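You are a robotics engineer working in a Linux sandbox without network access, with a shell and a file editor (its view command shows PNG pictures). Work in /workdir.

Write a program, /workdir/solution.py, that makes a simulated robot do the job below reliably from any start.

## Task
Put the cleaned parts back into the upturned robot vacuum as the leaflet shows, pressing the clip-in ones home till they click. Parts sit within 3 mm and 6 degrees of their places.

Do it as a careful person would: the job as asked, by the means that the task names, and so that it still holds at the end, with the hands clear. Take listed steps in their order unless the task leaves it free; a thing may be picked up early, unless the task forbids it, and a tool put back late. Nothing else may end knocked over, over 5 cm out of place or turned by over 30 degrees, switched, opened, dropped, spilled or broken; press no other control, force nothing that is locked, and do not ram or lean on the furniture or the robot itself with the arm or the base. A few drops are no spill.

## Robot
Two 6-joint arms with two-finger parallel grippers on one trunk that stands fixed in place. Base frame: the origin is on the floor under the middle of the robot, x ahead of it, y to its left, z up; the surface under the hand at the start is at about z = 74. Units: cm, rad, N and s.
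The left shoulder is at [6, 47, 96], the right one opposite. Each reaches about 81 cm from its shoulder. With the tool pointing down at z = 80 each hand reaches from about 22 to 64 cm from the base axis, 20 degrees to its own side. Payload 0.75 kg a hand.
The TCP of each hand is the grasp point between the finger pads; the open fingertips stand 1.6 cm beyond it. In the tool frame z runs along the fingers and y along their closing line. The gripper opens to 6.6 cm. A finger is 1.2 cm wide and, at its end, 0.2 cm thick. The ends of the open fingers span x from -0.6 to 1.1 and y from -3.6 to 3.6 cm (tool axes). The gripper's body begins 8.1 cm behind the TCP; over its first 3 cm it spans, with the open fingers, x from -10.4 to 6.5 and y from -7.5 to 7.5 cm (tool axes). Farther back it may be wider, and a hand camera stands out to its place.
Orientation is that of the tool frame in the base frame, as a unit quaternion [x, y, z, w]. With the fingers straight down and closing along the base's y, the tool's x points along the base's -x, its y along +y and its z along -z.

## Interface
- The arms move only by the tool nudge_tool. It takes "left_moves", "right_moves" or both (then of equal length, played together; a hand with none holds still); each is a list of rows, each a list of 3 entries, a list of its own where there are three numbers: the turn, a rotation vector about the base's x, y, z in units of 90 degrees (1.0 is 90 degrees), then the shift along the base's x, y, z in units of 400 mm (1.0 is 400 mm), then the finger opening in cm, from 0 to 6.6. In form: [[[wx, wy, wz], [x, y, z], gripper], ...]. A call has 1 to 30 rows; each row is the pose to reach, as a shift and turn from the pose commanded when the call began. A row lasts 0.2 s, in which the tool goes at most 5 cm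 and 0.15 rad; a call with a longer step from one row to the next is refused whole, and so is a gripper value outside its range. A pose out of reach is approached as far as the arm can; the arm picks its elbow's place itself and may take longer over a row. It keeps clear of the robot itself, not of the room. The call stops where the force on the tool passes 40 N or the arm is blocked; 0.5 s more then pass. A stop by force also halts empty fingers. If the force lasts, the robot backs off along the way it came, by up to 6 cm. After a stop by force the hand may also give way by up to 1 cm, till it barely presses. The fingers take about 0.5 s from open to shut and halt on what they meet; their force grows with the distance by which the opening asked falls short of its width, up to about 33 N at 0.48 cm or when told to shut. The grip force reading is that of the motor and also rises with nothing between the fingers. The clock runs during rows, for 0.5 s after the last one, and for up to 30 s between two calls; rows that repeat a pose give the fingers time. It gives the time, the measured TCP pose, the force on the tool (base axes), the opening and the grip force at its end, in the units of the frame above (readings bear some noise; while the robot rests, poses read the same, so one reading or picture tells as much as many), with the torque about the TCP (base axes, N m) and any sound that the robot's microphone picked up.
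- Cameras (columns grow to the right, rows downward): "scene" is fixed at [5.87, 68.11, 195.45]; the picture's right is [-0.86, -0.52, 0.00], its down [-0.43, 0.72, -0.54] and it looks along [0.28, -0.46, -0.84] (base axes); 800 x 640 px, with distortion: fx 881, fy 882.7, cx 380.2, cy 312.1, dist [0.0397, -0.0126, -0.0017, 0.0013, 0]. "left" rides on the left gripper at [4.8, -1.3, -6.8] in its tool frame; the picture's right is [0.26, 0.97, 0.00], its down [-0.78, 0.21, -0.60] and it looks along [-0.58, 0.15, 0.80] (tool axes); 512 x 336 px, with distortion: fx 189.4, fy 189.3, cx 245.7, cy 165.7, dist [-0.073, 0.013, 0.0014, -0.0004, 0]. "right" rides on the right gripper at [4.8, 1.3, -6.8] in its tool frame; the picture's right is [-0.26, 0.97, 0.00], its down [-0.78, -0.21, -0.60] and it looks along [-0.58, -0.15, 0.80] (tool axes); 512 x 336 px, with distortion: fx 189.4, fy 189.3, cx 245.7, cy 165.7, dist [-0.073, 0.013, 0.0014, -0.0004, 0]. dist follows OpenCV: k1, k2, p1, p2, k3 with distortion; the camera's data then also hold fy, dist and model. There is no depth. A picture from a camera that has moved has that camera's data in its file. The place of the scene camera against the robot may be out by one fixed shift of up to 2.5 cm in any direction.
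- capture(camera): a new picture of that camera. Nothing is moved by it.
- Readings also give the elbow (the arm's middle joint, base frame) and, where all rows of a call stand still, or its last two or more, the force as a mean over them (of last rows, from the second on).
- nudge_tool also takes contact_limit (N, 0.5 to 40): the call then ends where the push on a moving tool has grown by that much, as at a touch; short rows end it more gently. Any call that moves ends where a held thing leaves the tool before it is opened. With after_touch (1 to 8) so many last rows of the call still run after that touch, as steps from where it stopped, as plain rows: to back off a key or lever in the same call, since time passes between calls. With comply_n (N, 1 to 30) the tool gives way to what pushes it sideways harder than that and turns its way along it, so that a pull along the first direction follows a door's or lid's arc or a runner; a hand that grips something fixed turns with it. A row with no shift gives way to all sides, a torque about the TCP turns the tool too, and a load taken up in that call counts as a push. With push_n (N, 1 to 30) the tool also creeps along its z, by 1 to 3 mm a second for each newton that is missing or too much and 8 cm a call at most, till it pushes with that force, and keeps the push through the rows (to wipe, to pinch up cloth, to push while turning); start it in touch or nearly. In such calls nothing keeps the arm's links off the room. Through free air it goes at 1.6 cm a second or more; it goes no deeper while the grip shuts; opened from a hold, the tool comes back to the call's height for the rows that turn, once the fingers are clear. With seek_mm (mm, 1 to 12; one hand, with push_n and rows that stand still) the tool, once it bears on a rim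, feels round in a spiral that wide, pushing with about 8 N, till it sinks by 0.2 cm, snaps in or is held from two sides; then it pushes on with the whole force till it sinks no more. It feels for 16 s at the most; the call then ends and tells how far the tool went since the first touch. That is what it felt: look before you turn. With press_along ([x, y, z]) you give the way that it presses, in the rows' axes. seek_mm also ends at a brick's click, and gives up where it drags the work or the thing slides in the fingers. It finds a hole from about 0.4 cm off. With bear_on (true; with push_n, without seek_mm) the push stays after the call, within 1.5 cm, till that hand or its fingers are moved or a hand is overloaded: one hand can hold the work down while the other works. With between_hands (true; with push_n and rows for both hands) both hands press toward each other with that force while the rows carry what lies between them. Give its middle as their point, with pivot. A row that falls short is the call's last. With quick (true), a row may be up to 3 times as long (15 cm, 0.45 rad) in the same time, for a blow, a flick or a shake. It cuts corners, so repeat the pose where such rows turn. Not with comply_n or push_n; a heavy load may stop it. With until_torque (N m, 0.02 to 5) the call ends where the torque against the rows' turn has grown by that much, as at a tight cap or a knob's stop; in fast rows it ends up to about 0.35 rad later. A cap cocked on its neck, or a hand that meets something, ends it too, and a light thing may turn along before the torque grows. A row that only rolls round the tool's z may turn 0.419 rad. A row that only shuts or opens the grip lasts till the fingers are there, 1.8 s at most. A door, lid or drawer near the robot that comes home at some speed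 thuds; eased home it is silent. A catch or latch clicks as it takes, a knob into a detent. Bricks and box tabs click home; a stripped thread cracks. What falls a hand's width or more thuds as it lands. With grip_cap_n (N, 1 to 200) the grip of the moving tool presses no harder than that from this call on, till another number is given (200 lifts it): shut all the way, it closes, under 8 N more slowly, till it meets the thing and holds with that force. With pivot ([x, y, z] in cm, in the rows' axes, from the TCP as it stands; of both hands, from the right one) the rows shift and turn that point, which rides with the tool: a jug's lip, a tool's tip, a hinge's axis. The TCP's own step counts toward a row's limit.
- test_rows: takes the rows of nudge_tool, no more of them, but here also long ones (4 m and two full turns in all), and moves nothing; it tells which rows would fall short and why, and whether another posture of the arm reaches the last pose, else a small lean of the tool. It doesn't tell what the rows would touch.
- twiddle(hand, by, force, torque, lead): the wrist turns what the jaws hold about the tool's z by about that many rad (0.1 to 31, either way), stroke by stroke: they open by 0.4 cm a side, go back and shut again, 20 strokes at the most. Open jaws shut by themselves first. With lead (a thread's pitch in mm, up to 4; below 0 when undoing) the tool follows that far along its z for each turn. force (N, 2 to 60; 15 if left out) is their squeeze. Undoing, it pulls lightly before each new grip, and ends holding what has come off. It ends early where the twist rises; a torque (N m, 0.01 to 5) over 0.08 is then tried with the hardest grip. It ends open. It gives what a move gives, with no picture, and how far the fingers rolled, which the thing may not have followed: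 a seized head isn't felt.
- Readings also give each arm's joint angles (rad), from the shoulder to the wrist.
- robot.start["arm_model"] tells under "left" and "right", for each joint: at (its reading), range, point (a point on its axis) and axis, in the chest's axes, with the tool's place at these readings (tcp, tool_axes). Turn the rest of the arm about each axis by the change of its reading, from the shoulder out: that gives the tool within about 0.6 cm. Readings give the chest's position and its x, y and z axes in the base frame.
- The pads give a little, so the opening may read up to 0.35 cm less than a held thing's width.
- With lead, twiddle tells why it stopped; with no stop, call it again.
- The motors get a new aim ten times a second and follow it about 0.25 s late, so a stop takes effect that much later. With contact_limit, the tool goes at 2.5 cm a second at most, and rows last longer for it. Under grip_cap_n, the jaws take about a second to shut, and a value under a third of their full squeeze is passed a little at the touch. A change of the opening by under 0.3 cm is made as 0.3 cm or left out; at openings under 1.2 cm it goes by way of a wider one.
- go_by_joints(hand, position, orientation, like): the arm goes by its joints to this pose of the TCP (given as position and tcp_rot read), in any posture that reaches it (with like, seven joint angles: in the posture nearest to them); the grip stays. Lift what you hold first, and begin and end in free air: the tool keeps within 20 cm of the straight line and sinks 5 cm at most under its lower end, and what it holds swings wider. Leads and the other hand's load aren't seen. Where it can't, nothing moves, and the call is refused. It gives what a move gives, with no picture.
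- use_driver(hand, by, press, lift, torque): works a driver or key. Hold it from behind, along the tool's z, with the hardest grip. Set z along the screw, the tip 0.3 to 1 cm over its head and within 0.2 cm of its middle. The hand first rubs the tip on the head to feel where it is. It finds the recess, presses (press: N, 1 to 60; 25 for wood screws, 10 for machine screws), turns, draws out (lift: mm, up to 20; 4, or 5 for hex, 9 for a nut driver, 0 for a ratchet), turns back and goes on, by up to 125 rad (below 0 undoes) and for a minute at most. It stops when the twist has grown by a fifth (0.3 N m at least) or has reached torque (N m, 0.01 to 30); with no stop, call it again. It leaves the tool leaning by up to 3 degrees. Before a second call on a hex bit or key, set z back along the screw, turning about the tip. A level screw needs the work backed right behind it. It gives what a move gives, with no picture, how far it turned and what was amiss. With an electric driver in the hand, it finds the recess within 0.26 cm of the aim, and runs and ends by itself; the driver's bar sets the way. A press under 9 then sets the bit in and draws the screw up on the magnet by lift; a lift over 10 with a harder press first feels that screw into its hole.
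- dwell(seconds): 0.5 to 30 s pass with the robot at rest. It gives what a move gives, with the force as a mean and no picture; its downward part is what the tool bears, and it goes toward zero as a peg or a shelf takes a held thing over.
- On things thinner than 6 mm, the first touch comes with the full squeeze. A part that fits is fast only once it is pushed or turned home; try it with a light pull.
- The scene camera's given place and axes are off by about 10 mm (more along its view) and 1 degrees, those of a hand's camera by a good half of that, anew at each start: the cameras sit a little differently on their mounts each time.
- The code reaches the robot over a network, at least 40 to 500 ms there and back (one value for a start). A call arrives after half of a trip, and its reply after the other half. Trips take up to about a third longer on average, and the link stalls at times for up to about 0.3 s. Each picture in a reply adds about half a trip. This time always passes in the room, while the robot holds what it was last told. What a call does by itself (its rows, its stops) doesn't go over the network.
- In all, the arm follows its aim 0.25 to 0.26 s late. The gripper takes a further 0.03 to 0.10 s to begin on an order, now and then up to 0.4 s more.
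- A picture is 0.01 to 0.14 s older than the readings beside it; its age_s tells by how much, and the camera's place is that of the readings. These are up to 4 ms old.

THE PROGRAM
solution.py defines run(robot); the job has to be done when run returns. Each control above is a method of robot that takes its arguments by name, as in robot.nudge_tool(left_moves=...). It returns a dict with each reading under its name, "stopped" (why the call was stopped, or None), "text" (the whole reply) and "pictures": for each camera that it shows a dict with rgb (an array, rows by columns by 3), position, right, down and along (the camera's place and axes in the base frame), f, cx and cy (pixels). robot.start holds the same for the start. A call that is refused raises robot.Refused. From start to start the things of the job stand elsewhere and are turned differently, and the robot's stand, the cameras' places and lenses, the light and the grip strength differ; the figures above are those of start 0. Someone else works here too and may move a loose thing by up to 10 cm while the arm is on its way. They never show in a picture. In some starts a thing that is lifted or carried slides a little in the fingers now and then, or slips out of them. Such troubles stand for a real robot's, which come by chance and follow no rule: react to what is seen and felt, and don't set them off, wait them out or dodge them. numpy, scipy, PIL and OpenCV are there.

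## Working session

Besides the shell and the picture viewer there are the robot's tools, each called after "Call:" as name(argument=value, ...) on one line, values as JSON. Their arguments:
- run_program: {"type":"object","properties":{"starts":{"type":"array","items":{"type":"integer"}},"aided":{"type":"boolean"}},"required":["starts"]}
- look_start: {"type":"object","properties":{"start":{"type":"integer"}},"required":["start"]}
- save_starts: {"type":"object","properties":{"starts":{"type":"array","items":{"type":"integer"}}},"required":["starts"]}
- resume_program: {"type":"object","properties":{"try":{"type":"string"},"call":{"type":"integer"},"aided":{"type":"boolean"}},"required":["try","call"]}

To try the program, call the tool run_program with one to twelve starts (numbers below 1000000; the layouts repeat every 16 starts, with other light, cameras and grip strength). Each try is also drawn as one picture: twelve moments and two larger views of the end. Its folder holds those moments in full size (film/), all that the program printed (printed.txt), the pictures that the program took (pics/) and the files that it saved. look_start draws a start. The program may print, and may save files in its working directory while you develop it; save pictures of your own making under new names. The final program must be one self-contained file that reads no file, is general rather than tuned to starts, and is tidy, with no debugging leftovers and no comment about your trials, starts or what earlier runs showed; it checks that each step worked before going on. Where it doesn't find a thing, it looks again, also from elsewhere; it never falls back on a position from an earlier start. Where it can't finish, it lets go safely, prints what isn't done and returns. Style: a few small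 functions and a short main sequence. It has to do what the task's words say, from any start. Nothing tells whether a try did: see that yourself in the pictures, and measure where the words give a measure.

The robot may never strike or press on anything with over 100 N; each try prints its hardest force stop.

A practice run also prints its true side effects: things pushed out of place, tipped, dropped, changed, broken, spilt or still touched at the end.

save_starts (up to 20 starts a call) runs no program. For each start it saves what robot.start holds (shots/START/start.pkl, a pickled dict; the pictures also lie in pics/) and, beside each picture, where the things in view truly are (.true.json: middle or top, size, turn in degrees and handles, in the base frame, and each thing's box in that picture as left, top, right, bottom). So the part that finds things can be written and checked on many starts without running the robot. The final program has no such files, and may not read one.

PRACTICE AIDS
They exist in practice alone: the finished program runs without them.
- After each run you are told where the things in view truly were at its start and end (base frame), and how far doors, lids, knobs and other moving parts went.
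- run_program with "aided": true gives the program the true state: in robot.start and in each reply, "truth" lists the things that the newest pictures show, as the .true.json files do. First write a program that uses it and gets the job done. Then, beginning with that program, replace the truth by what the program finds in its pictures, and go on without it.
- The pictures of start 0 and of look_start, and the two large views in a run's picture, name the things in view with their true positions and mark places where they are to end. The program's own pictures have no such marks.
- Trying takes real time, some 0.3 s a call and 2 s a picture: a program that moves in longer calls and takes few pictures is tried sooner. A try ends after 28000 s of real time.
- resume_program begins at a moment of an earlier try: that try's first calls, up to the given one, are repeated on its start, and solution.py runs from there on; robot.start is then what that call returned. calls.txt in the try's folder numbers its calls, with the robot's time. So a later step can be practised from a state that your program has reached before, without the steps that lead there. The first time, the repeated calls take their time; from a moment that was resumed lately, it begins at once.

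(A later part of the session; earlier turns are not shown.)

```bash
cd /workdir; cat src/i_find.py
```

```text
# ---------------------------------------------------------------- finding the parts

CELL = 0.3


class Part:
    """A part and where it lies; None while that is not known."""

    def __init__(self, kind):
        self.kind, self.place, self.last_seen = kind, None, None
        self.at_bay = self.seated = False

    def lose(self):
        self.last_seen, self.place = self.place[:3, 3], None

    @property
    def on_table(self):
        return self.place is not None and self.kind.heights(self.place)[0] < TABLE + 2.5

    @property
    def fall(self):
        return next((fall for fall in self.kind.falls if fall.rest[2, :3] @ self.place[2, :3] > 0.9), None)

    @property
    def top(self):
        """A point in the middle of the side that is up."""
        if self.place[2, 2] > 0.7:
            return apply(self.place, self.kind.size * Z)
        return np.r_[apply(self.place, self.kind.size * Z / 3)[:2], self.kind.heights(self.place)[1]]


class Bench:
    """What is known of the table: the vacuum, the parts, and the lines round all that lay on it at first."""

    def __init__(self, arms):
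        self.arms, self.deck, self.home = {arm.side: arm for arm in arms}, None, None
        self.parts, self.load, self.bounds, self.surveys = [Part(step.kind) for step in STEPS], None, None, 0
        self.handled = set()    # the kinds that have been in a hand, and so may have fallen over

    def use(self, side):
        """Hand over to this arm, with the other one out of its way."""
        for arm in self.arms.values():
            if arm.side != side:
                arm.park()
        return self.arms[side]

    def holder(self, step):
        return next((part for part in self.parts if part.kind is step.within), None)

    def seat(self, step, like=None):
        """Where a step's part is to sit; of the two ways round, the one that is more like the given pose."""
        seat = (self.holder(step).place if step.within else self.deck) @ step.seat
        return seat if like is None or like[:3, 0] @ seat[:3, 0] > 0 or len(step.kind.turns) == 1 else seat @ spin(Z, 180)

    def lies(self, kind):
        """The ways that a part may lie, each with how much better than an upright one it has to fit."""
        return [(rest, 0) for rest in kind.rests] + [(fall.rest, 0.1) for fall in kind.falls if kind in self.handled - PLATES]

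    def obstacles(self, *but):
        return [(HULL, self.deck)] + [(part.kind.shape, part.place) for part in self.parts if part.place is not None and part not in but]

    def room(self, points, *but):
        return np.min([shape.room(apply(inv(place), points)) for shape, place in self.obstacles(*but)], axis=0)

    def hiders(self, picture, *but):
        return [(shape, T, 0.0) for shape, T in self.obstacles(*but)[1:] if np.linalg.norm(T[:3, 3] - picture.place[:3, 3]) < 50]

    def mark_bounds(self):
        shapes = [(CASING, self.deck), *self.obstacles()[1:]]
        self.bounds = ConvexHull(np.vstack([apply(place, shape.rows[:, :3])[:, :2] for shape, place in shapes])).equations

    def inset(self, points):
        """How far the table surely reaches all round these points."""
        return -(points[..., :2] @ self.bounds[:, :2].T + self.bounds[:, 2]).max(-1)

    def ground(self, point):
        """The height of the table or the deck under a point."""
        return TABLE + DECK_HEIGHT * (np.linalg.norm(point[:2] - self.deck[:2, 3]) < RADIUS + 0.8)

    @property
    def clicked(self):
        """Whether a click has been heard during the present step."""
        return any(arm.clicked for arm in self.arms.values())

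    @property
    def casing(self):
        return [(CASING, self.deck, 0.0)]


def resting(kind, place):
    """The information matrix for a loose part: level on the table, but maybe propped up on the vacuum."""
    return lying(place) if kind.heights(place)[0] < TABLE + 2.5 else loose((1, 1, 0.4), (5, 5, 8), place)


def top_view(pictures, points, hiders):
    """For each picture, which of these points it shows from above, their colours, and how much they count."""
    for picture in pictures:
        steep = unit(picture.place[:3, 3] - points)[:, 2]
        near = np.flatnonzero(steep > 0.6)
        seen, px = picture.shows(points[near], hiders)
        x, y = np.round(px[seen]).astype(int).T
        yield near[seen], picture.rgb[y, x], np.float32(steep[near[seen]] ** 6)


def tone_map(views, tone, grid):
    """How much each place has the tone. A dark part, unlike a shadow or the floor, is also much darker than what lies around it."""
    sums = np.zeros((3, grid.size // 3))
    for cells, rgb, weight in views:
        sums[:, cells] += weight * np.array([likeness(rgb, TONES[tone], 1.3)[0], rgb.mean(1), np.ones(len(rgb))])
    like, grey = np.float32(sums[:2] / (sums[2] + 1e-6)).reshape(2, *grid.shape[:2])
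    around = cv2.morphologyEx(cv2.GaussianBlur(grey, (0, 0), 1), cv2.MORPH_CLOSE, cv2.getStructuringElement(cv2.MORPH_ELLIPSE, (33, 33)))
    return like * np.clip((0.75 - grey / (around + 0.05)) / 0.3, 0, 1) if tone == DARK else like


def footprint(size, turn):
    """A template that asks for a rectangle's tone within it and against that tone around it."""
    line = steps(np.ceil((np.hypot(*size) / 2 + 1.5) / CELL) * CELL, CELL)
    out = (np.abs(apply(spin(Z, -turn), lattice(line, line, [0]))[:, :2]) - np.array(size) / 2).max(1).reshape(len(line), -1)
    inner, ring = out < 0, (out > 0.5) & (out < 1.4)
    return np.float32(inner / inner.sum() - ring / ring.sum())


def candidates(kind, rest, tones, grid, count):
    """Places where the map of the kind's tone looks most like its footprint."""
    size = np.abs(rest[:2, :3]) @ (kind.blob or kind.size)
    turns = np.arange(0, 180, 12)
    scores = np.array([cv2.filter2D(tones, -1, footprint(size, turn), borderType=cv2.BORDER_REPLICATE) for turn in turns])
    best = scores.max(0)
    for _ in range(count):
        at = np.unravel_index(best.argmax(), best.shape)
        if best[at] < 0.08:
            return
        yield pose(grid[at]) @ spin(Z, turns[scores[:, at[0], at[1]].argmax()]) @ rest
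        best[np.linalg.norm(grid - grid[at], axis=-1) < max(size) / 2 + 1] = 0


def good_views(kind, place, pictures, hiders):
    """The pictures that show most of a part, the best first."""
    points = apply(place, lattice(*[np.linspace(-0.5, 0.5, 3)] * 2, (0.5, 1)) * kind.size)
    shares = [picture.shows(points, hiders)[0].mean() for picture in pictures]
    worth = [share ** 2 * unit(p.place[:3, 3] - place[:3, 3])[2] / np.linalg.norm(p.place[:3, 3] - place[:3, 3])
             for p, share in zip(pictures, shares)]
    return [pictures[k] for k in np.argsort(worth)[::-1] if shares[k] > 0.6 and worth[k] > 0.4 * max(worth)][:3]


def shades(picture, place, points):
    """How bright these points of a part look; not a number where the picture doesn't show them."""
    seen, px = picture.shows(apply(place, points))
    return np.where(seen, picture.sample(px[None])[0].mean(1), np.nan)


def floor_label(place, pictures):
    """How little blue the floor looks in the cassette's half for the filters, which bears a white label."""
    points, blue = apply(place, lattice(steps(2, 0.5) + 2.93, steps(1.5, 0.5), [0.3])), [0.5]
    for picture in pictures:
        seen, px = picture.shows(points, [(CASSETTE.shape, place, 0.0)])
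        blue += list(likeness(picture.sample(px[None])[0], TONES[STEEL], 1.3)[0][seen])
    return -np.mean(blue)


def lettering(place, pictures):
    """How much ink the battery's label has in the half where its long word should stand."""
    points = lattice(np.arange(-1.8, -0.25, 0.1), (-0.55, -0.1, 0, 0.1, 0.55), [2.03])
    columns = np.vstack([shades(picture, place, points).reshape(-1, 5) for picture in pictures])
    ink = 1 - columns[:, 1:4].mean(1) / columns[:, ::4].mean(1)
    return np.mean([0.2, *ink[np.isfinite(ink)]])


def vanes(place, pictures):
    """How sharply a roller's vanes show along the V that they should form."""
    x, turn = np.meshgrid(steps(5.5, 0.25), steps(44, 4))
    turn = np.radians(turn + 3.2 * (np.abs(x) - 2.8))
    points = np.stack([x, 1.25 * np.sin(turn), 1.4 + 1.25 * np.cos(turn)], -1).reshape(-1, 3)
    jumps = [np.diff(np.log(0.02 + shades(picture, place, points)).reshape(x.shape), axis=0) for picture in pictures]
    return np.nan_to_num(np.vstack(jumps)).clip(-0.15, 0.15).mean(1).var()


WAY_ROUND = {CASSETTE: floor_label, BATTERY: lettering, GREEN_ROLLER: vanes, RED_ROLLER: vanes}


def examine(kind, place, pictures, hiders, span=0.6, turns=(0,)):
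    """Fit a part in the picture that shows it best, and judge that fit by the others too. None if none shows it."""
    views = good_views(kind, place, pictures, hiders)
    if not views:
        return None
    fit = views[0].search(kind.shape, place, resting(kind, place), span, turns, hiders)
    fits = [fit] + [picture.fit(kind.shape, fit.place, lying(fit.place, 0.25, 2), hiders, (4, 3, 2)) for picture in views[1:]]
    fit.quality = sum(f.quality * f.amount for f in fits) / (sum(f.amount for f in fits) + 1e-6) / kind.usual
    if kind in WAY_ROUND and place[2, 2] > 0.7:
        fit.place = max(fit.place, fit.place @ spin(Z, 180), key=lambda place: WAY_ROUND[kind](place, views))
    return fit


def overlap(kind, place, other):
    points = apply(inv(other.place) @ place, lattice(*[(-0.3, 0, 0.3)] * 2, [0.5]) * kind.size)
    return np.any(np.all(np.abs(points - other.kind.size * Z / 2) < other.kind.size / 2 + [0, 0, 1], axis=1))


PLAIN_FACES = {BATTERY: [-1], PLEATED: [-1], CASSETTE: [-1], BRUSH: [1], LID: [1, -1]}


def wrong_face(kind, place, picture):
    """Whether the face that is up is plain where it should not be, or the reverse. That also tells the lid from the open cassette."""
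    up = round(place[2, 2])
    seen, px = picture.shows(apply(place, lattice(*[steps(0.7, 0.2)] * 2, [up > 0]) * kind.corners[-1]))
    if kind not in PLAIN_FACES or not up or not seen.any():
        return False
    rgb = picture.sample(px[None])[0][seen]
    plain = rgb.mean(1).std() < 0.2 * rgb.mean() and likeness(rgb, TONES[kind.tone], 1.7)[0].mean() > 0.75
    return plain != (up in PLAIN_FACES[kind])


def stands_out(bench, kind, place, picture):
    """Whether a fit on the deck rests there and covers some of the plain deck, so that it isn't just a dark bay."""
    points = apply(place, lattice(*[np.linspace(-0.4, 0.4, 5)] * 2, (0.2, 0.8)) * kind.size)
    eye, local = (apply(inv(bench.deck), p) for p in (picture.place[:3, 3], points))
    behind = eye + (local - eye) * eye[2] / (eye[2] - local[:, 2:])
    plain = np.all([(np.abs(behind[:, :2] - np.mean(bay, 1)) > np.ptp(bay, axis=1) / 2 + 0.3).any(1) for bay in BAYS], axis=0)
    seen, px = picture.shows(points[plain])
    covered = likeness(picture.sample(px[None])[0], TONES[DARK], 1.3)[0][seen] if seen.any() else np.zeros(1)
    return kind.tone != DARK or (local[:, 2].min() < 2.2 and plain.mean() > 0.3 and covered.mean() > 0.6)


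def sightings(bench, kinds, pictures, ground):
    """Fits for parts of these kinds that lie on the table, or on the deck if that is the ground."""
    eyes, views = np.array([picture.place[:2, 3] for picture in pictures]), {}
    xs, ys = (np.arange(low - 24, high + 30, CELL) for low, high in zip(eyes.min(0), eyes.max(0)))
    grid = lattice(xs, ys, [ground]).reshape(len(xs), len(ys), 3)
    free = bench.room(grid + 0.9 * Z) > 0.3
    for kind, rest, handicap in [(kind, *lie) for kind in kinds for lie in bench.lies(kind)]:
        height = round(np.abs(rest[2, :3]) @ kind.size - 0.3)
        if height not in views:
            views[height] = list(top_view(pictures, grid.reshape(-1, 3) + height * Z, bench.casing))
        span, turns = 1.2, kind.doubt(rest)
        if kind in bench.handled:
            span, turns = 2 if ground == TABLE else 3.5, range(0, 180 if round(rest[2, 2]) else 360, 7)
        for place in candidates(kind, rest, free * tone_map(views[height], kind.tone, grid), grid, 8 if kind.tone == DARK else 4):
            fit = examine(kind, place, pictures, bench.casing, span, turns)
            if fit is not None and fit.quality > 0.65 + handicap and bench.ground(fit.place[:3, 3]) == ground:
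                fit.quality, view = fit.quality - handicap, good_views(kind, place, pictures, bench.casing)[0]
                if not (kind in bench.handled and wrong_face(kind, fit.place, view)):
                    if ground == TABLE or stands_out(bench, kind, fit.place, view):
                        yield fit, kind


def take_stock(bench, pictures):
    """Bring the loose parts' places up to date, and look for those whose place isn't known."""
    for part in bench.parts:
        if part.on_table:
            fit = examine(part.kind, part.place, pictures, bench.casing + bench.hiders(pictures[0], part))
            if fit is not None and fit.quality > 0.55:
                part.place = fit.place
            elif fit is not None:
                part.lose()
    missing = [part for part in bench.parts if part.place is None]
    fallen = {part.kind for part in missing if part.last_seen is not None and part.last_seen[2] > TABLE + 3}
    found = [*sightings(bench, {part.kind for part in missing}, pictures, TABLE), *sightings(bench, fallen, pictures, TABLE + DECK_HEIGHT)]
    for fit, kind in sorted(found, key=lambda pair: -pair[0].quality):
        wanted = [part for part in missing if part.kind is kind and part.place is None]
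        if wanted and not any(overlap(kind, fit.place, other) for other in bench.parts if other.place is not None):
            wanted[0].place = fit.place
    return found


def photograph(bench, side, targets, distance):
    """Pictures of these points, from above."""
    arm, pictures = bench.use(side), []
    arm.opening = WIDE
    for target in targets:
        choices = [arm.facing(target, distance + more, 0, pitch) for more in (0, 7) for pitch in (5, 15, 25, 35, 45, -10, -25)]
        choices = [T for T in choices if strain(side, T) < 6 and STAND.room(apply(T, np.r_[BODY, finger_points(WIDE)])).min() > 2]
        if choices:
            arm.travel(choices[0])
            pictures.append(arm.look())
    return pictures


def survey(bench):
    """Look over the whole table on both sides of the vacuum; each later time from closer by and from other places."""
    pictures, again = [], bench.surveys > 0
    middle = bench.deck[:3, 3] - DECK_HEIGHT * Z + again * 3 * NOISE[bench.surveys] * [1, 1, 0]
    around = [(x, y) for k, y in enumerate((52, 36, 21)) for x in (-15, 2, 19)[::1 - 2 * (k % 2)]] + [(-19, 5)]
    for side in SHOULDER:
        pictures += photograph(bench, side, [middle + (x, -MIRROR[side] * y, 0) for x, y in around], 25 if again else 30)
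    bench.surveys += 1
    take_stock(bench, pictures)


def nearer_side(point):
    return "left" if point[1] > 0 else "right"


def look_around(bench, point, offsets, distance):
    pictures = photograph(bench, nearer_side(point), np.array(offsets) + (*point[:2], bench.ground(point)), distance)
    if pictures:
        take_stock(bench, pictures)


def locate(bench, part):
    """Look where a part lies now. What has gone from its place is sought close by, and this part then all over the table."""
    if part.on_table:
        look_around(bench, part.place[:3, 3], [(0, 0, 0)], 22)
    for other in bench.parts:
        for offsets in ([(0, 0, 0)], [(6, 8, 0), (6, -8, 0), (-7, 0, 0)]):
            if other.place is None and other.last_seen is not None:
                look_around(bench, other.last_seen, offsets, 26)
        if other is not part:
            other.last_seen = None
    if part.place is None:
        survey(bench)
    if part.place is None:
        raise Trouble(f"the {part.kind.name} was not found")
```

```bash
cd /workdir; cat src/j_handle.py src/k_main.py
```

```text
# ---------------------------------------------------------------- handling a part

PADS = pose((0.3, 0, 1.2))      # where the fingers pinch, in the tool's frame


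class Load:
    """A part in a hand: its pose in the tool's frame."""

    def __init__(self, arm, part, grasp):
        self.arm, self.part, self.grasp, self.origin = arm, part, grasp, part.place
        off = untwist(inv(arm.tool) @ part.place @ grasp.tool)
        self.held = twist(off * [1, 0, 1, 1, 1, 1]) @ inv(grasp.tool)
        self.shape = part.kind.shape
        if part.kind is FOAM:
            self.shape = slab(*np.where(np.abs(self.held[1, :2]) > 0.7, arm.width + 0.05, FOAM.size[:2]) / 2, FOAM.size[2], 0.08, DARK)
        self.quality, arm.least_width = 0.0, 0.5 * grasp.width - 0.07
        part.lose()

    @property
    def place(self):
        return self.arm.tool @ self.held

    @property
    def points(self):
        return apply(self.held, lattice(*[(-0.5, 0.5)] * 2, (0, 1)) * self.part.kind.size)

    @property
    def tipped(self):
        return apart(self.held @ self.grasp.tool, pose())[1] > 11

    def tool_for(self, place):
        return place @ inv(self.held)

    def fit(self, picture, hiders, shift, turn, slip=pose()):
        held = slip @ inv(PADS) @ self.held
        return picture.fit(self.shape, self.arm.tool @ PADS @ held, hinged(shift, turn, held), hiders, (6, 4, 3, 2))

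    def check(self, picture, hiders=(), margin=0.05):
        """Refit the part in the hand. It is taken as slid or tipped between the pads only if that fits much better, and about as well."""
        usual, first, down = self.part.kind.usual, not self.quality, -self.arm.tool[2, :3] * [1, 0, 1]
        best = still = self.fit(picture, hiders, *(((0.1, 0.03, 0.12), (0.6, 1.2, 0.6)) if first else (0.015, 0.15)))

        def merit(fit):
            return fit.quality if fit is still else fit.quality - margin * usual - max(self.quality - fit.quality, 0)

        for tip in (0, -9, 9, -18, 18):
            slips = [pose(shift) @ spin(Y, tip) for shift in (0 * down, 0.55 * down, tip / 40 * X, -tip / 40 * X)[:4 if tip else 2]]
            best = max([best, *(self.fit(picture, hiders, (0.25, 0.005, 0.25), (0.05, 5, 0.05), slip) for slip in slips)], key=merit)
            if best.quality > 0.8 * usual:
                break
        if best.quality > 0.45 * usual and (first or best is not still):
            self.held, self.quality = inv(self.arm.tool) @ best.place, self.quality or min(best.quality, 0.9 * usual)
        return best


def find_again(bench, picture, part):
    """Refit a part in a close picture. False if it isn't about where it was."""
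    kind, hiders = part.kind, bench.casing + bench.hiders(picture, part)
    on_deck = np.abs(apply(inv(bench.deck) @ part.place, kind.corners[::2])[:, 2]).max() < 0.3
    info = lying(part.place) if part.on_table else loose((0.3, 0.3, 0.06), (0.3, 0.3, 3), part.place) if on_deck else loose(0.3, 3)
    turns = range(-90, 90, 10) if kind is CASTER and part.place[2, 2] > 0.99 else (-5, 0, 5)
    fit = picture.search(kind.shape, part.place, info, 0.9, turns, hiders, 6)
    if fit.quality > 0.55 * kind.usual:
        part.place = fit.place
    return fit.quality > 0.55 * kind.usual


def find_deck_again(bench, picture, step):
    """Refit the vacuum, which may slide on the table, and the cassette if the step is about that."""
    held = [(bench.load.shape, bench.load.place, 0.1)] if bench.load else []
    hiders = held + [(shape, T, 0.25 * (shape is not WHEEL.shape)) for shape, T, _ in bench.hiders(picture)]
    level = pose((*bench.deck[:2, 3], TABLE + DECK_HEIGHT)) @ spin(Z, heading(bench.deck))
    fit = picture.fit(DECK, level, loose((0.2, 0.2, 0.1), (0.3, 0.3, 0.5)), hiders, (8, 5, 3, 2))
    for span, poor, gain in ((3, 0.6, 0.08), (6, 0.45, 0.25)):
        other = picture.search(DECK, level, lying(level), span, steps(3 * span, 3), hiders) if fit.quality < poor else fit
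        fit = other if other.quality > fit.quality + gain else fit
    if fit.quality > 0.45 and fit.amount > 30:
        for part in bench.parts:
            if part.seated:
                part.place = fit.place @ inv(bench.deck) @ part.place
        bench.deck = fit.place
    if step.within:
        holder = bench.holder(step)
        info = loose((0.05, 0.05, 0.05), (0.2, 0.2, 0.4))
        holder.place = picture.fit(holder.kind.shape, holder.place, info, bench.casing + bench.hiders(picture, holder) + held, (4, 3, 2)).place
    return fit


def pick(bench, side, part, grasp):
    """Take a part into the hand. False if it no longer lies as the grasp was planned for."""
    arm, planned = bench.use(side), part.place
    arm.opening = WIDE
    arm.travel(raised(planned @ grasp.tool, 3.5 + part.kind.size[2] / 2))
    if not find_again(bench, arm.look(), part):
        part.lose()
        return False
    if apart(planned, part.place)[0] > 1.2 or apart(planned, part.place)[1] > 8:
        return False
    goal, arm.opening = part.place @ grasp.tool, grasp.opening
    tips = finger_points(grasp.opening)[:8]
    over = apply(part.place, part.kind.corners)[:, 2].max() - apply(goal, tips)[:, 2].min()
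    arm.approach(raised(goal, np.clip(over, 0, 2.5) + 0.3), tips, 0.22)
    if arm.lower(goal) > (0.65 if part.kind is CASSETTE else 0.3):
        raise Trouble(f"the fingers met something above the {part.kind.name}")
    arm.grip(0, 7, grip_cap_n=12 if part.kind is FOAM else 200)
    bench.handled.add(part.kind)
    if part.kind in PLATES and arm.width > grasp.width - 1.6 and (arm.width < grasp.width - 0.6) != (part.place[2, 2] < 0):
        part.place = part.place @ part.kind.falls[0].rest
        arm.grip(WIDE)
        arm.slide(raised(arm.tool, 3), 1.0)
        return False
    bench.load = Load(arm, part, grasp)
    arm.slide(raised(arm.tool, 3))
    picture = arm.look()
    bench.load.check(picture, bench.hiders(picture))
    return True


def let_go(bench, way=Z):
    """Open the fingers and draw them off that way. The part stays where it is."""
    load, arm, bench.load = bench.load, bench.load.arm, None
    load.part.place, arm.least_width = load.place, None
    arm.grip(load.grasp.release, 4)
    arm.slide(pose(2 * way) @ arm.tool, 1.0)
    arm.opening = WIDE
    arm.slide(pose(2.5 * way) @ arm.tool)


def put_down(bench, place):
    """Set the part down. If it has tipped in the fingers, it is set on its edge and left to settle."""
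    load, arm = bench.load, bench.load.arm

    def tool_at(height):
        level = load.tool_for(place)
        tool = place @ load.grasp.tool if load.tipped else level
        return raised(tool, height + apply(level, load.points)[:, 2].min() - apply(tool, load.points)[:, 2].min())

    arm.travel(tool_at(3), load.points)
    load.check(arm.look())
    arm.approach(tool_at(0.5), load.points, 0.3)
    if arm.lower(tool_at(-0.2), load.held[:3, 3]) > 1.2 and place is not load.origin:
        raise Trouble(f"something is in the way of the {load.part.kind.name}")
    topples = all(rest[2, :3] @ place[2, :3] < 0.9 for rest in (load.origin, *load.part.kind.rests))
    let_go(bench, -arm.tool[:3, 2] if topples else Z)
    load.part.place = place
    if topples:
        load.part.lose()


def insert(bench, step, turn):
    """Lower the part into its bay and let go. If it lands on the rim, lift it, look and aim anew."""
    load, arm, underside = bench.load, bench.load.arm, step.kind.corners[::2]

    def tool_at(height, aside=np.zeros(3)):
        return load.tool_for(pose(height * Z + aside) @ bench.seat(step) @ spin(Z, turn))

    def look(margin):
        picture = arm.look()
        load.check(picture, [(step.walls, bench.seat(step), 0.0)] + bench.hiders(picture), margin)
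        find_deck_again(bench, picture, step)

    arm.travel(tool_at(step.rim + 2.5), load.points)
    for attempt in range(4):
        look(0.05)
        if load.tipped:
            raise Trouble(f"the {step.kind.name} has tipped in the fingers")
        aside = 0.03 * attempt * RANDOM.normal(size=3) * [1, 1, 0]
        arm.approach(tool_at(step.rim + 0.3, aside), apply(load.held, underside), 0.075)
        tips = apply(inv(load.held), finger_points(arm.width)[:8])[:, 2].min()
        release = max(step.release, min(step.rim + 0.1 - tips, step.rim - 0.25))
        arm.lower(tool_at(release, aside), load.held[:3, 3])
        look(0.17)
        if apply(inv(bench.seat(step)) @ load.place, underside)[:, 2].max() < max((release + step.rim) / 2 + 0.04, step.rim - 0.6):
            return let_go(bench)
        arm.slide(raised(arm.tool, 2.7), 1.0)
    raise Trouble(f"the {step.kind.name} does not go into its place")


def touch_pose(bench, point, part=None):
    """The arm and the pose with which shut fingers best press down on a point."""
    choices, obstacles = [], bench.obstacles(part)[int(HULL.room(apply(inv(bench.deck), point)) < 0):]
    tip = lattice((-0.16, 0.82), (-0.19, 0.19), [TIP])
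    for side in SHOULDER:
        way = point - SHOULDER[side]
        for pitch, turn in [(pitch, turn) for pitch in np.arange(0, 56, 3) for turn in (0, 90, -90)]:
            T = spin(Z, np.degrees(np.arctan2(way[1], way[0]))) @ spin(Y, -pitch) @ DOWN @ spin(Z, turn)
            corners = apply(T, tip)
            T = pose(point - corners[corners[:, 2] < corners[:, 2].min() + 0.1].mean(0)) @ T
            cost = strain(side, T) + (pitch / 25) ** 2 + 0.5 * bench.arms[side].parked
            if part and part.kind is CASSETTE:      # across its thin dividing wall
                cost -= 8 * abs(T[:3, 0] @ part.place[:3, 0])
            choices.append((cost + crowding(raised(T, 0.3)[None], [0], obstacles)[0], side, T))
    cost, side, T = min(choices, key=lambda choice: choice[0])
    if not np.isfinite(cost):
        raise Trouble("no fingertip reaches the place to press")
    return side, T


def touch(bench, point, part, clear, depth=0.8):
    """Bring shut fingers down on a point from so high. Gives the arm, the fingertip and how high it found the point."""
    side, goal = touch_pose(bench, point, part)
    arm, tip = bench.use(side), apply(inv(goal), point)
    arm.opening = 0
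    arm.travel(raised(goal, clear))
    arm.approach(raised(goal, 0.6), [tip], 0.12)
    return arm, tip, arm.lower(raised(goal, -depth), tip) - depth


def press(bench, step, part):
    """Feel how high a part lies at its bay, and press it home. Tells whether it is there."""
    part.place, force = bench.seat(step, part.place), 0
    arm, tip, height = touch(bench, part.top, part, step.rim + 2)
    most = (34 if step.clips else 14 * (height > 0.3)) * (-0.6 < height < max(0.5, step.rim - 0.8))
    while not bench.clicked and force < 1.6 * most and np.linalg.norm(arm.force) < most:
        force = force + 3.5 if arm.lean(-3.5 * Z) else np.inf
    height = min(height, (apply(arm.tool, tip) - part.top)[2])
    if 0 < force < np.inf:
        arm.lean(force * Z)
    arm.slide(raised(arm.tool, 2.5 + max(0, step.rim - part.kind.size[2])), 1.0)
    if height < -0.6 and not force:
        part.lose()
        raise Trouble(f"the {part.kind.name} is not in its bay")
    return bench.clicked if step.clips else height < 0.35


def stroke(arm, shifts):
    """Move a fingertip that bears lightly on a part through these shifts, and lift it off."""
    arm.send([pose(shift) @ forward(arm.side, arm.aim) for shift in shifts], push_n=5, press_along=[0, 0, -1])
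    arm.slide(raised(arm.tool, 5), 1.0)


def drag(bench, part, by):
    """Draw a part over the table with a fingertip on its top, as far as the wrist allows."""
    arm, _, _ = touch(bench, part.top, part, 3)
    by = by * next((share for share in (1, 0.8, 0.6, 0.4) if np.isfinite(strain(arm.side, pose(share * by) @ arm.tool))), 0.3)
    stroke(arm, np.linspace(0 * by, by, 2 + 2 * int(np.linalg.norm(by))))
    part.place = pose(by) @ part.place
    part.lose()


def rub(bench, step, part):
    """Work a part that can't be gripped toward its bay and round about there, so that it drops in."""
    way = (bench.seat(step) - part.place)[:3, 3] * [1, 1, 0]
    by = unit(way) * min(np.linalg.norm(way), 3)
    arm, _, _ = touch(bench, part.top, part, 3)
    stroke(arm, [by * min(1, k / 6) + min(k / 8, 1.1, (19 - k) / 2) * spin(Z, 45 * k)[:3, 0] for k in range(20)])
    part.place, part.at_bay = pose(by) @ part.place, np.linalg.norm(way) < 3
    if not part.at_bay:
        part.lose()


def pull_vacuum(bench, step):
    """Hook a fingertip into the right wheel's bay, and draw the vacuum a little way toward that arm."""
    arm, tip, _ = touch(bench, apply(bench.deck, (11.2, -1.5, -1.5)), None, 4, 0)
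    way = unit((SHOULDER[arm.side] - apply(arm.tool, tip)) * [1, 1, 0])
    find_deck_again(bench, arm.look(), step)
    before = (bench.home, bench.deck)
    for _ in range(14):
        if any(apart(place, bench.deck)[0] > 2.8 or apart(place, bench.deck)[1] > 15 for place in before):
            break
        arm.shift(0.8 * way, 2)
        find_deck_again(bench, arm.look(), step)
    arm.shift(-1.5 * way, 2)
    arm.slide(raised(arm.tool, 4.5), 1.0)


# ---------------------------------------------------------------- the job

SHIFTS = np.array([far * spin(Z, turn)[:3, 0] for far in (4, 7, 10, 13) for turn in range(0, 360, 20)])


def room_after(bench, part, shifts):
    """How much room a part on the table would have after each of these shifts."""
    body = apply(part.place, lattice(*[np.linspace(-0.5, 0.5, 5)] * 2, (0, 1)) * part.kind.size) * [1, 1, 0] + (TABLE + 0.9) * Z
    return bench.room(body + shifts[..., None, :], part).min(-1)


def resting_spots(bench, part):
    """Places where a part can be put down to be taken another way or by the other hand; none out by the leaflet."""
    kind, room = part.kind, np.hypot(*part.kind.size[:2]) / 2 + 1
    spots = lattice(np.arange(20, bench.deck[0, 3] + 13, 3.9), steps(78, 3.9), [TABLE])
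    spots = spots[(bench.inset(spots) > room - 2) & (STAND.room(spots + 7 * Z) > room) & (bench.room(spots + 0.9 * Z, part) > room + 0.5)]
    places = [pose(spot) @ spin(Z, turn) @ rest for spot in spots[::1 + len(spots) // 70] for turn in range(0, 360, 30) for rest in kind.rests]
    if part.on_table and len(spots) < 8:
        shifts = SHIFTS[(bench.inset(part.top + SHIFTS) > 2) & (STAND.room(part.top + SHIFTS) > room)]
        places += [pose(shift) @ part.place for shift in shifts[room_after(bench, part, shifts) > 1.5]]
    if kind is WHEEL:
        places += [bench.deck @ pose((x, -6.4, 0)) @ spin(Z, turn) for x in (-8.3, 8.3) for turn in (90, 270)]
    return places


def goals_of(bench, step, seat=None):
    return [raised((bench.seat(step) if seat is None else seat) @ spin(Z, turn), step.release) for turn in step.kind.turns]


def choose_route(bench, step, part, shunned):
    """The hand and grasp for the next move, where it takes the part, and its turn if that is into the bay."""
    goals, spots = goals_of(bench, step), resting_spots(bench, part)
    if part.fall:
        edges, spots = ([spot @ T for spot in spots if spot[2, 2] > 0.99 for T in lies] for lies in (part.fall.edges, [part.fall.rest]))
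        route = plan_route(part.fall, part.place, edges, spots, bench.obstacles(part), shunned)
    else:
        route = plan_route(step.kind, part.place, goals, spots, bench.obstacles(part), shunned)
    if route:
        side, grasp, place = route[0]
        return side, grasp, place, next((turn for turn, goal in zip(step.kind.turns, goals) if goal is place), None)


def choose_drag(bench, step, part):
    """The shift over the table that best brings a part within reach and clear of its neighbours."""
    room = room_after(bench, part, SHIFTS[:, None] * np.linspace(0, 1, 6)[:, None])
    cost = reach_costs(part.fall or part.kind, [pose(shift) @ part.place for shift in SHIFTS])
    cost = (cost + reach_costs(part.fall or part.kind, goals_of(bench, step)).min(0).clip(max=8)).min(1)
    cost += 0.15 * np.linalg.norm(SHIFTS, axis=1) + (3 - room[:, -1]).clip(0) + 20 * (min(room[0, 0], 0.8) - room.min(1)).clip(0)
    cost += (8 - STAND.room(part.top + SHIFTS + 4 * Z)).clip(0)
    cost[bench.inset(part.top + SHIFTS) < 1] = np.inf
    if not np.isfinite(cost.min()):
        raise Trouble(f"no way was found to bring the {part.kind.name} to its place")
    return SHIFTS[cost.argmin()]


def far_off(bench):
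    """Whether the cassette's bay lies at the very end of the arms' reach."""
    seat = next(bench.seat(step) for step in STEPS if step.kind is CASSETTE)
    return max(reach_costs(step.kind, goals_of(bench, step, seat @ step.seat)).min() for step in STEPS if step.within) > 1.7


def look_at_bay(bench, step, part):
    """A close picture of a part's bay, and its seat there."""
    side = next(arm.side for arm in bench.arms.values() if not arm.parked)
    picture, = photograph(bench, side, [apply(bench.seat(step), step.rim * Z)], 17) or [bench.use(side).look()]
    find_deck_again(bench, picture, step)
    return picture, bench.seat(step, part.place)


def turn_on_stub(bench, step, part):
    """By how many degrees a brush has turned on its round stub."""
    picture, seat = look_at_bay(bench, step, part)
    fit = picture.search(step.kind.shape, raised(seat, 0.1), lying(seat, 0.3), 0.3, steps(40, 5), bench.hiders(picture, part))
    part.place = fit.place if fit.quality > 0.6 * step.kind.usual else seat
    return abs(heading(inv(seat) @ part.place))


def lies_in_bay(bench, step, part):
    """Look how a part lies that was let go at its bay: level in it, on its rim or with one side down."""
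    kind, (picture, seat) = step.kind, look_at_bay(bench, step, part)
    starts = [seat, raised(seat, step.rim / 2), raised(seat, step.rim), part.place]
    for way, share in [(way, share) for way in (X, -X, Y, -Y) for share in (0.5, 1)]:
        half = np.abs(way) @ kind.corners[-1]
        tilt = min(np.degrees(np.arctan(share * step.rim / half / 2)), 25)
        starts.append(seat @ pose(0.4 * way + (step.rim - half * np.sin(np.radians(tilt))) * Z) @ spin(np.cross(way, Z), tilt))
    hiders = [(step.walls, seat, 0.0)] + bench.hiders(picture, part)
    fits = [picture.fit(kind.shape, start, loose(0.25, 2.5), hiders, (8, 5, 3, 2)) for start in starts]
    fits.append(picture.search(kind.shape, raised(seat, step.rim), loose(0.25, 2.5), 3, steps(24, 6), hiders))
    for fit in fits:
        fit.quality *= not wrong_face(kind, fit.place, picture)
    fit = max(fits, key=lambda fit: fit.quality * min(1, fit.amount / 25) + 0.06 * (fit is fits[0]) - 0.06 * (fit is fits[-1]))
    part.place = fit.place
    if fit.quality < 0.5 * kind.usual:
        part.lose()
        return False
    return (apply(inv(seat) @ fit.place, kind.corners) - kind.corners)[:, 2].max() < 0.6


def free_hands(bench, step):
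    """Put back what is still held after trouble. What has slipped out over its bay may lie in it."""
    load = bench.load
    if load and load.arm.least_width is not None:
        put_down(bench, load.origin)
    elif load:
        part, bench.load = load.part, None
        part.place, part.at_bay = load.place, np.linalg.norm((load.place - bench.seat(step))[:2, 3]) < max(2, 0.3 * part.kind.size[0])
        if not part.at_bay:
            part.lose()


def take_up(bench, step, part, shunned):
    """Get the part into a hand. Gives the move that it was taken for, or None if it is to be looked at again."""
    for _ in range(3):
        move = choose_route(bench, step, part, shunned)
        if move is None:
            return drag(bench, part, choose_drag(bench, step, part)) if part.on_table else rub(bench, step, part)
        shunned.append(move[:2])
        if pick(bench, move[0], part, move[1]):
            return move
        shunned.pop()
        if part.place is None:
            return None


def bring(bench, step, part, shunned):
    """Move the part once: into its bay, or to where it can be taken better."""
    locate(bench, part)
    move = take_up(bench, step, part, shunned)
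    if move is not None and move[3] is None:
        put_down(bench, move[2])
        shunned.pop()
    elif move is not None:
        insert(bench, step, move[3])
        part.at_bay = True


def send_home(bench, step, part, troubles):
    part.at_bay = False
    if step.kind is BRUSH and troubles < 5 and turn_on_stub(bench, step, part) > 4.5:
        raise Trouble("the side brush has turned on its stub")
    for _ in range(2):
        if press(bench, step, part):
            return
        if not lies_in_bay(bench, step, part):
            raise Trouble(f"the {part.kind.name} lies askew")
    print(f"the {part.kind.name} lies in its place, but was not felt to go home")


def do_step(bench, step):
    part = next(part for part in bench.parts if part.kind is step.kind and not part.seated)
    shunned, troubles = [], 0
    for arm in bench.arms.values():
        arm.clicked = False
    if step.kind is CASSETTE and far_off(bench):
        pull_vacuum(bench, step)
    for _ in range(26):
        try:
            free_hands(bench, step)
            if part.at_bay:
                send_home(bench, step, part, troubles)
                part.seated = True
                return
            bring(bench, step, part, shunned)
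        except Trouble as trouble:
            print(trouble)
            troubles += 1
            if troubles > 7:
                break
    raise Trouble(f"the {step.kind.name} could not be brought to its place")


def leave(bench, step):
    """Put down what a hand still holds, and take both hands away."""
    for action in (lambda: free_hands(bench, step), lambda: bench.load and let_go(bench), *(arm.park for arm in bench.arms.values())):
        try:
            action()
        except Trouble as trouble:
            print(trouble)


def run(robot):
    bench, left = Bench([Arm(robot, side) for side in SHOULDER]), list(STEPS)
    try:
        bench.deck = bench.home = calibrate(bench.arms.values())
        for _ in range(2):
            if any(part.place is None for part in bench.parts):
                survey(bench)
        bench.mark_bounds()
        while left:
            do_step(bench, left[0])
            left.pop(0)
    except Trouble as trouble:
        print(f"Stopped: {trouble}. Not done: {', '.join(step.kind.name for step in left)}.")
    leave(bench, (left or STEPS)[0])
```

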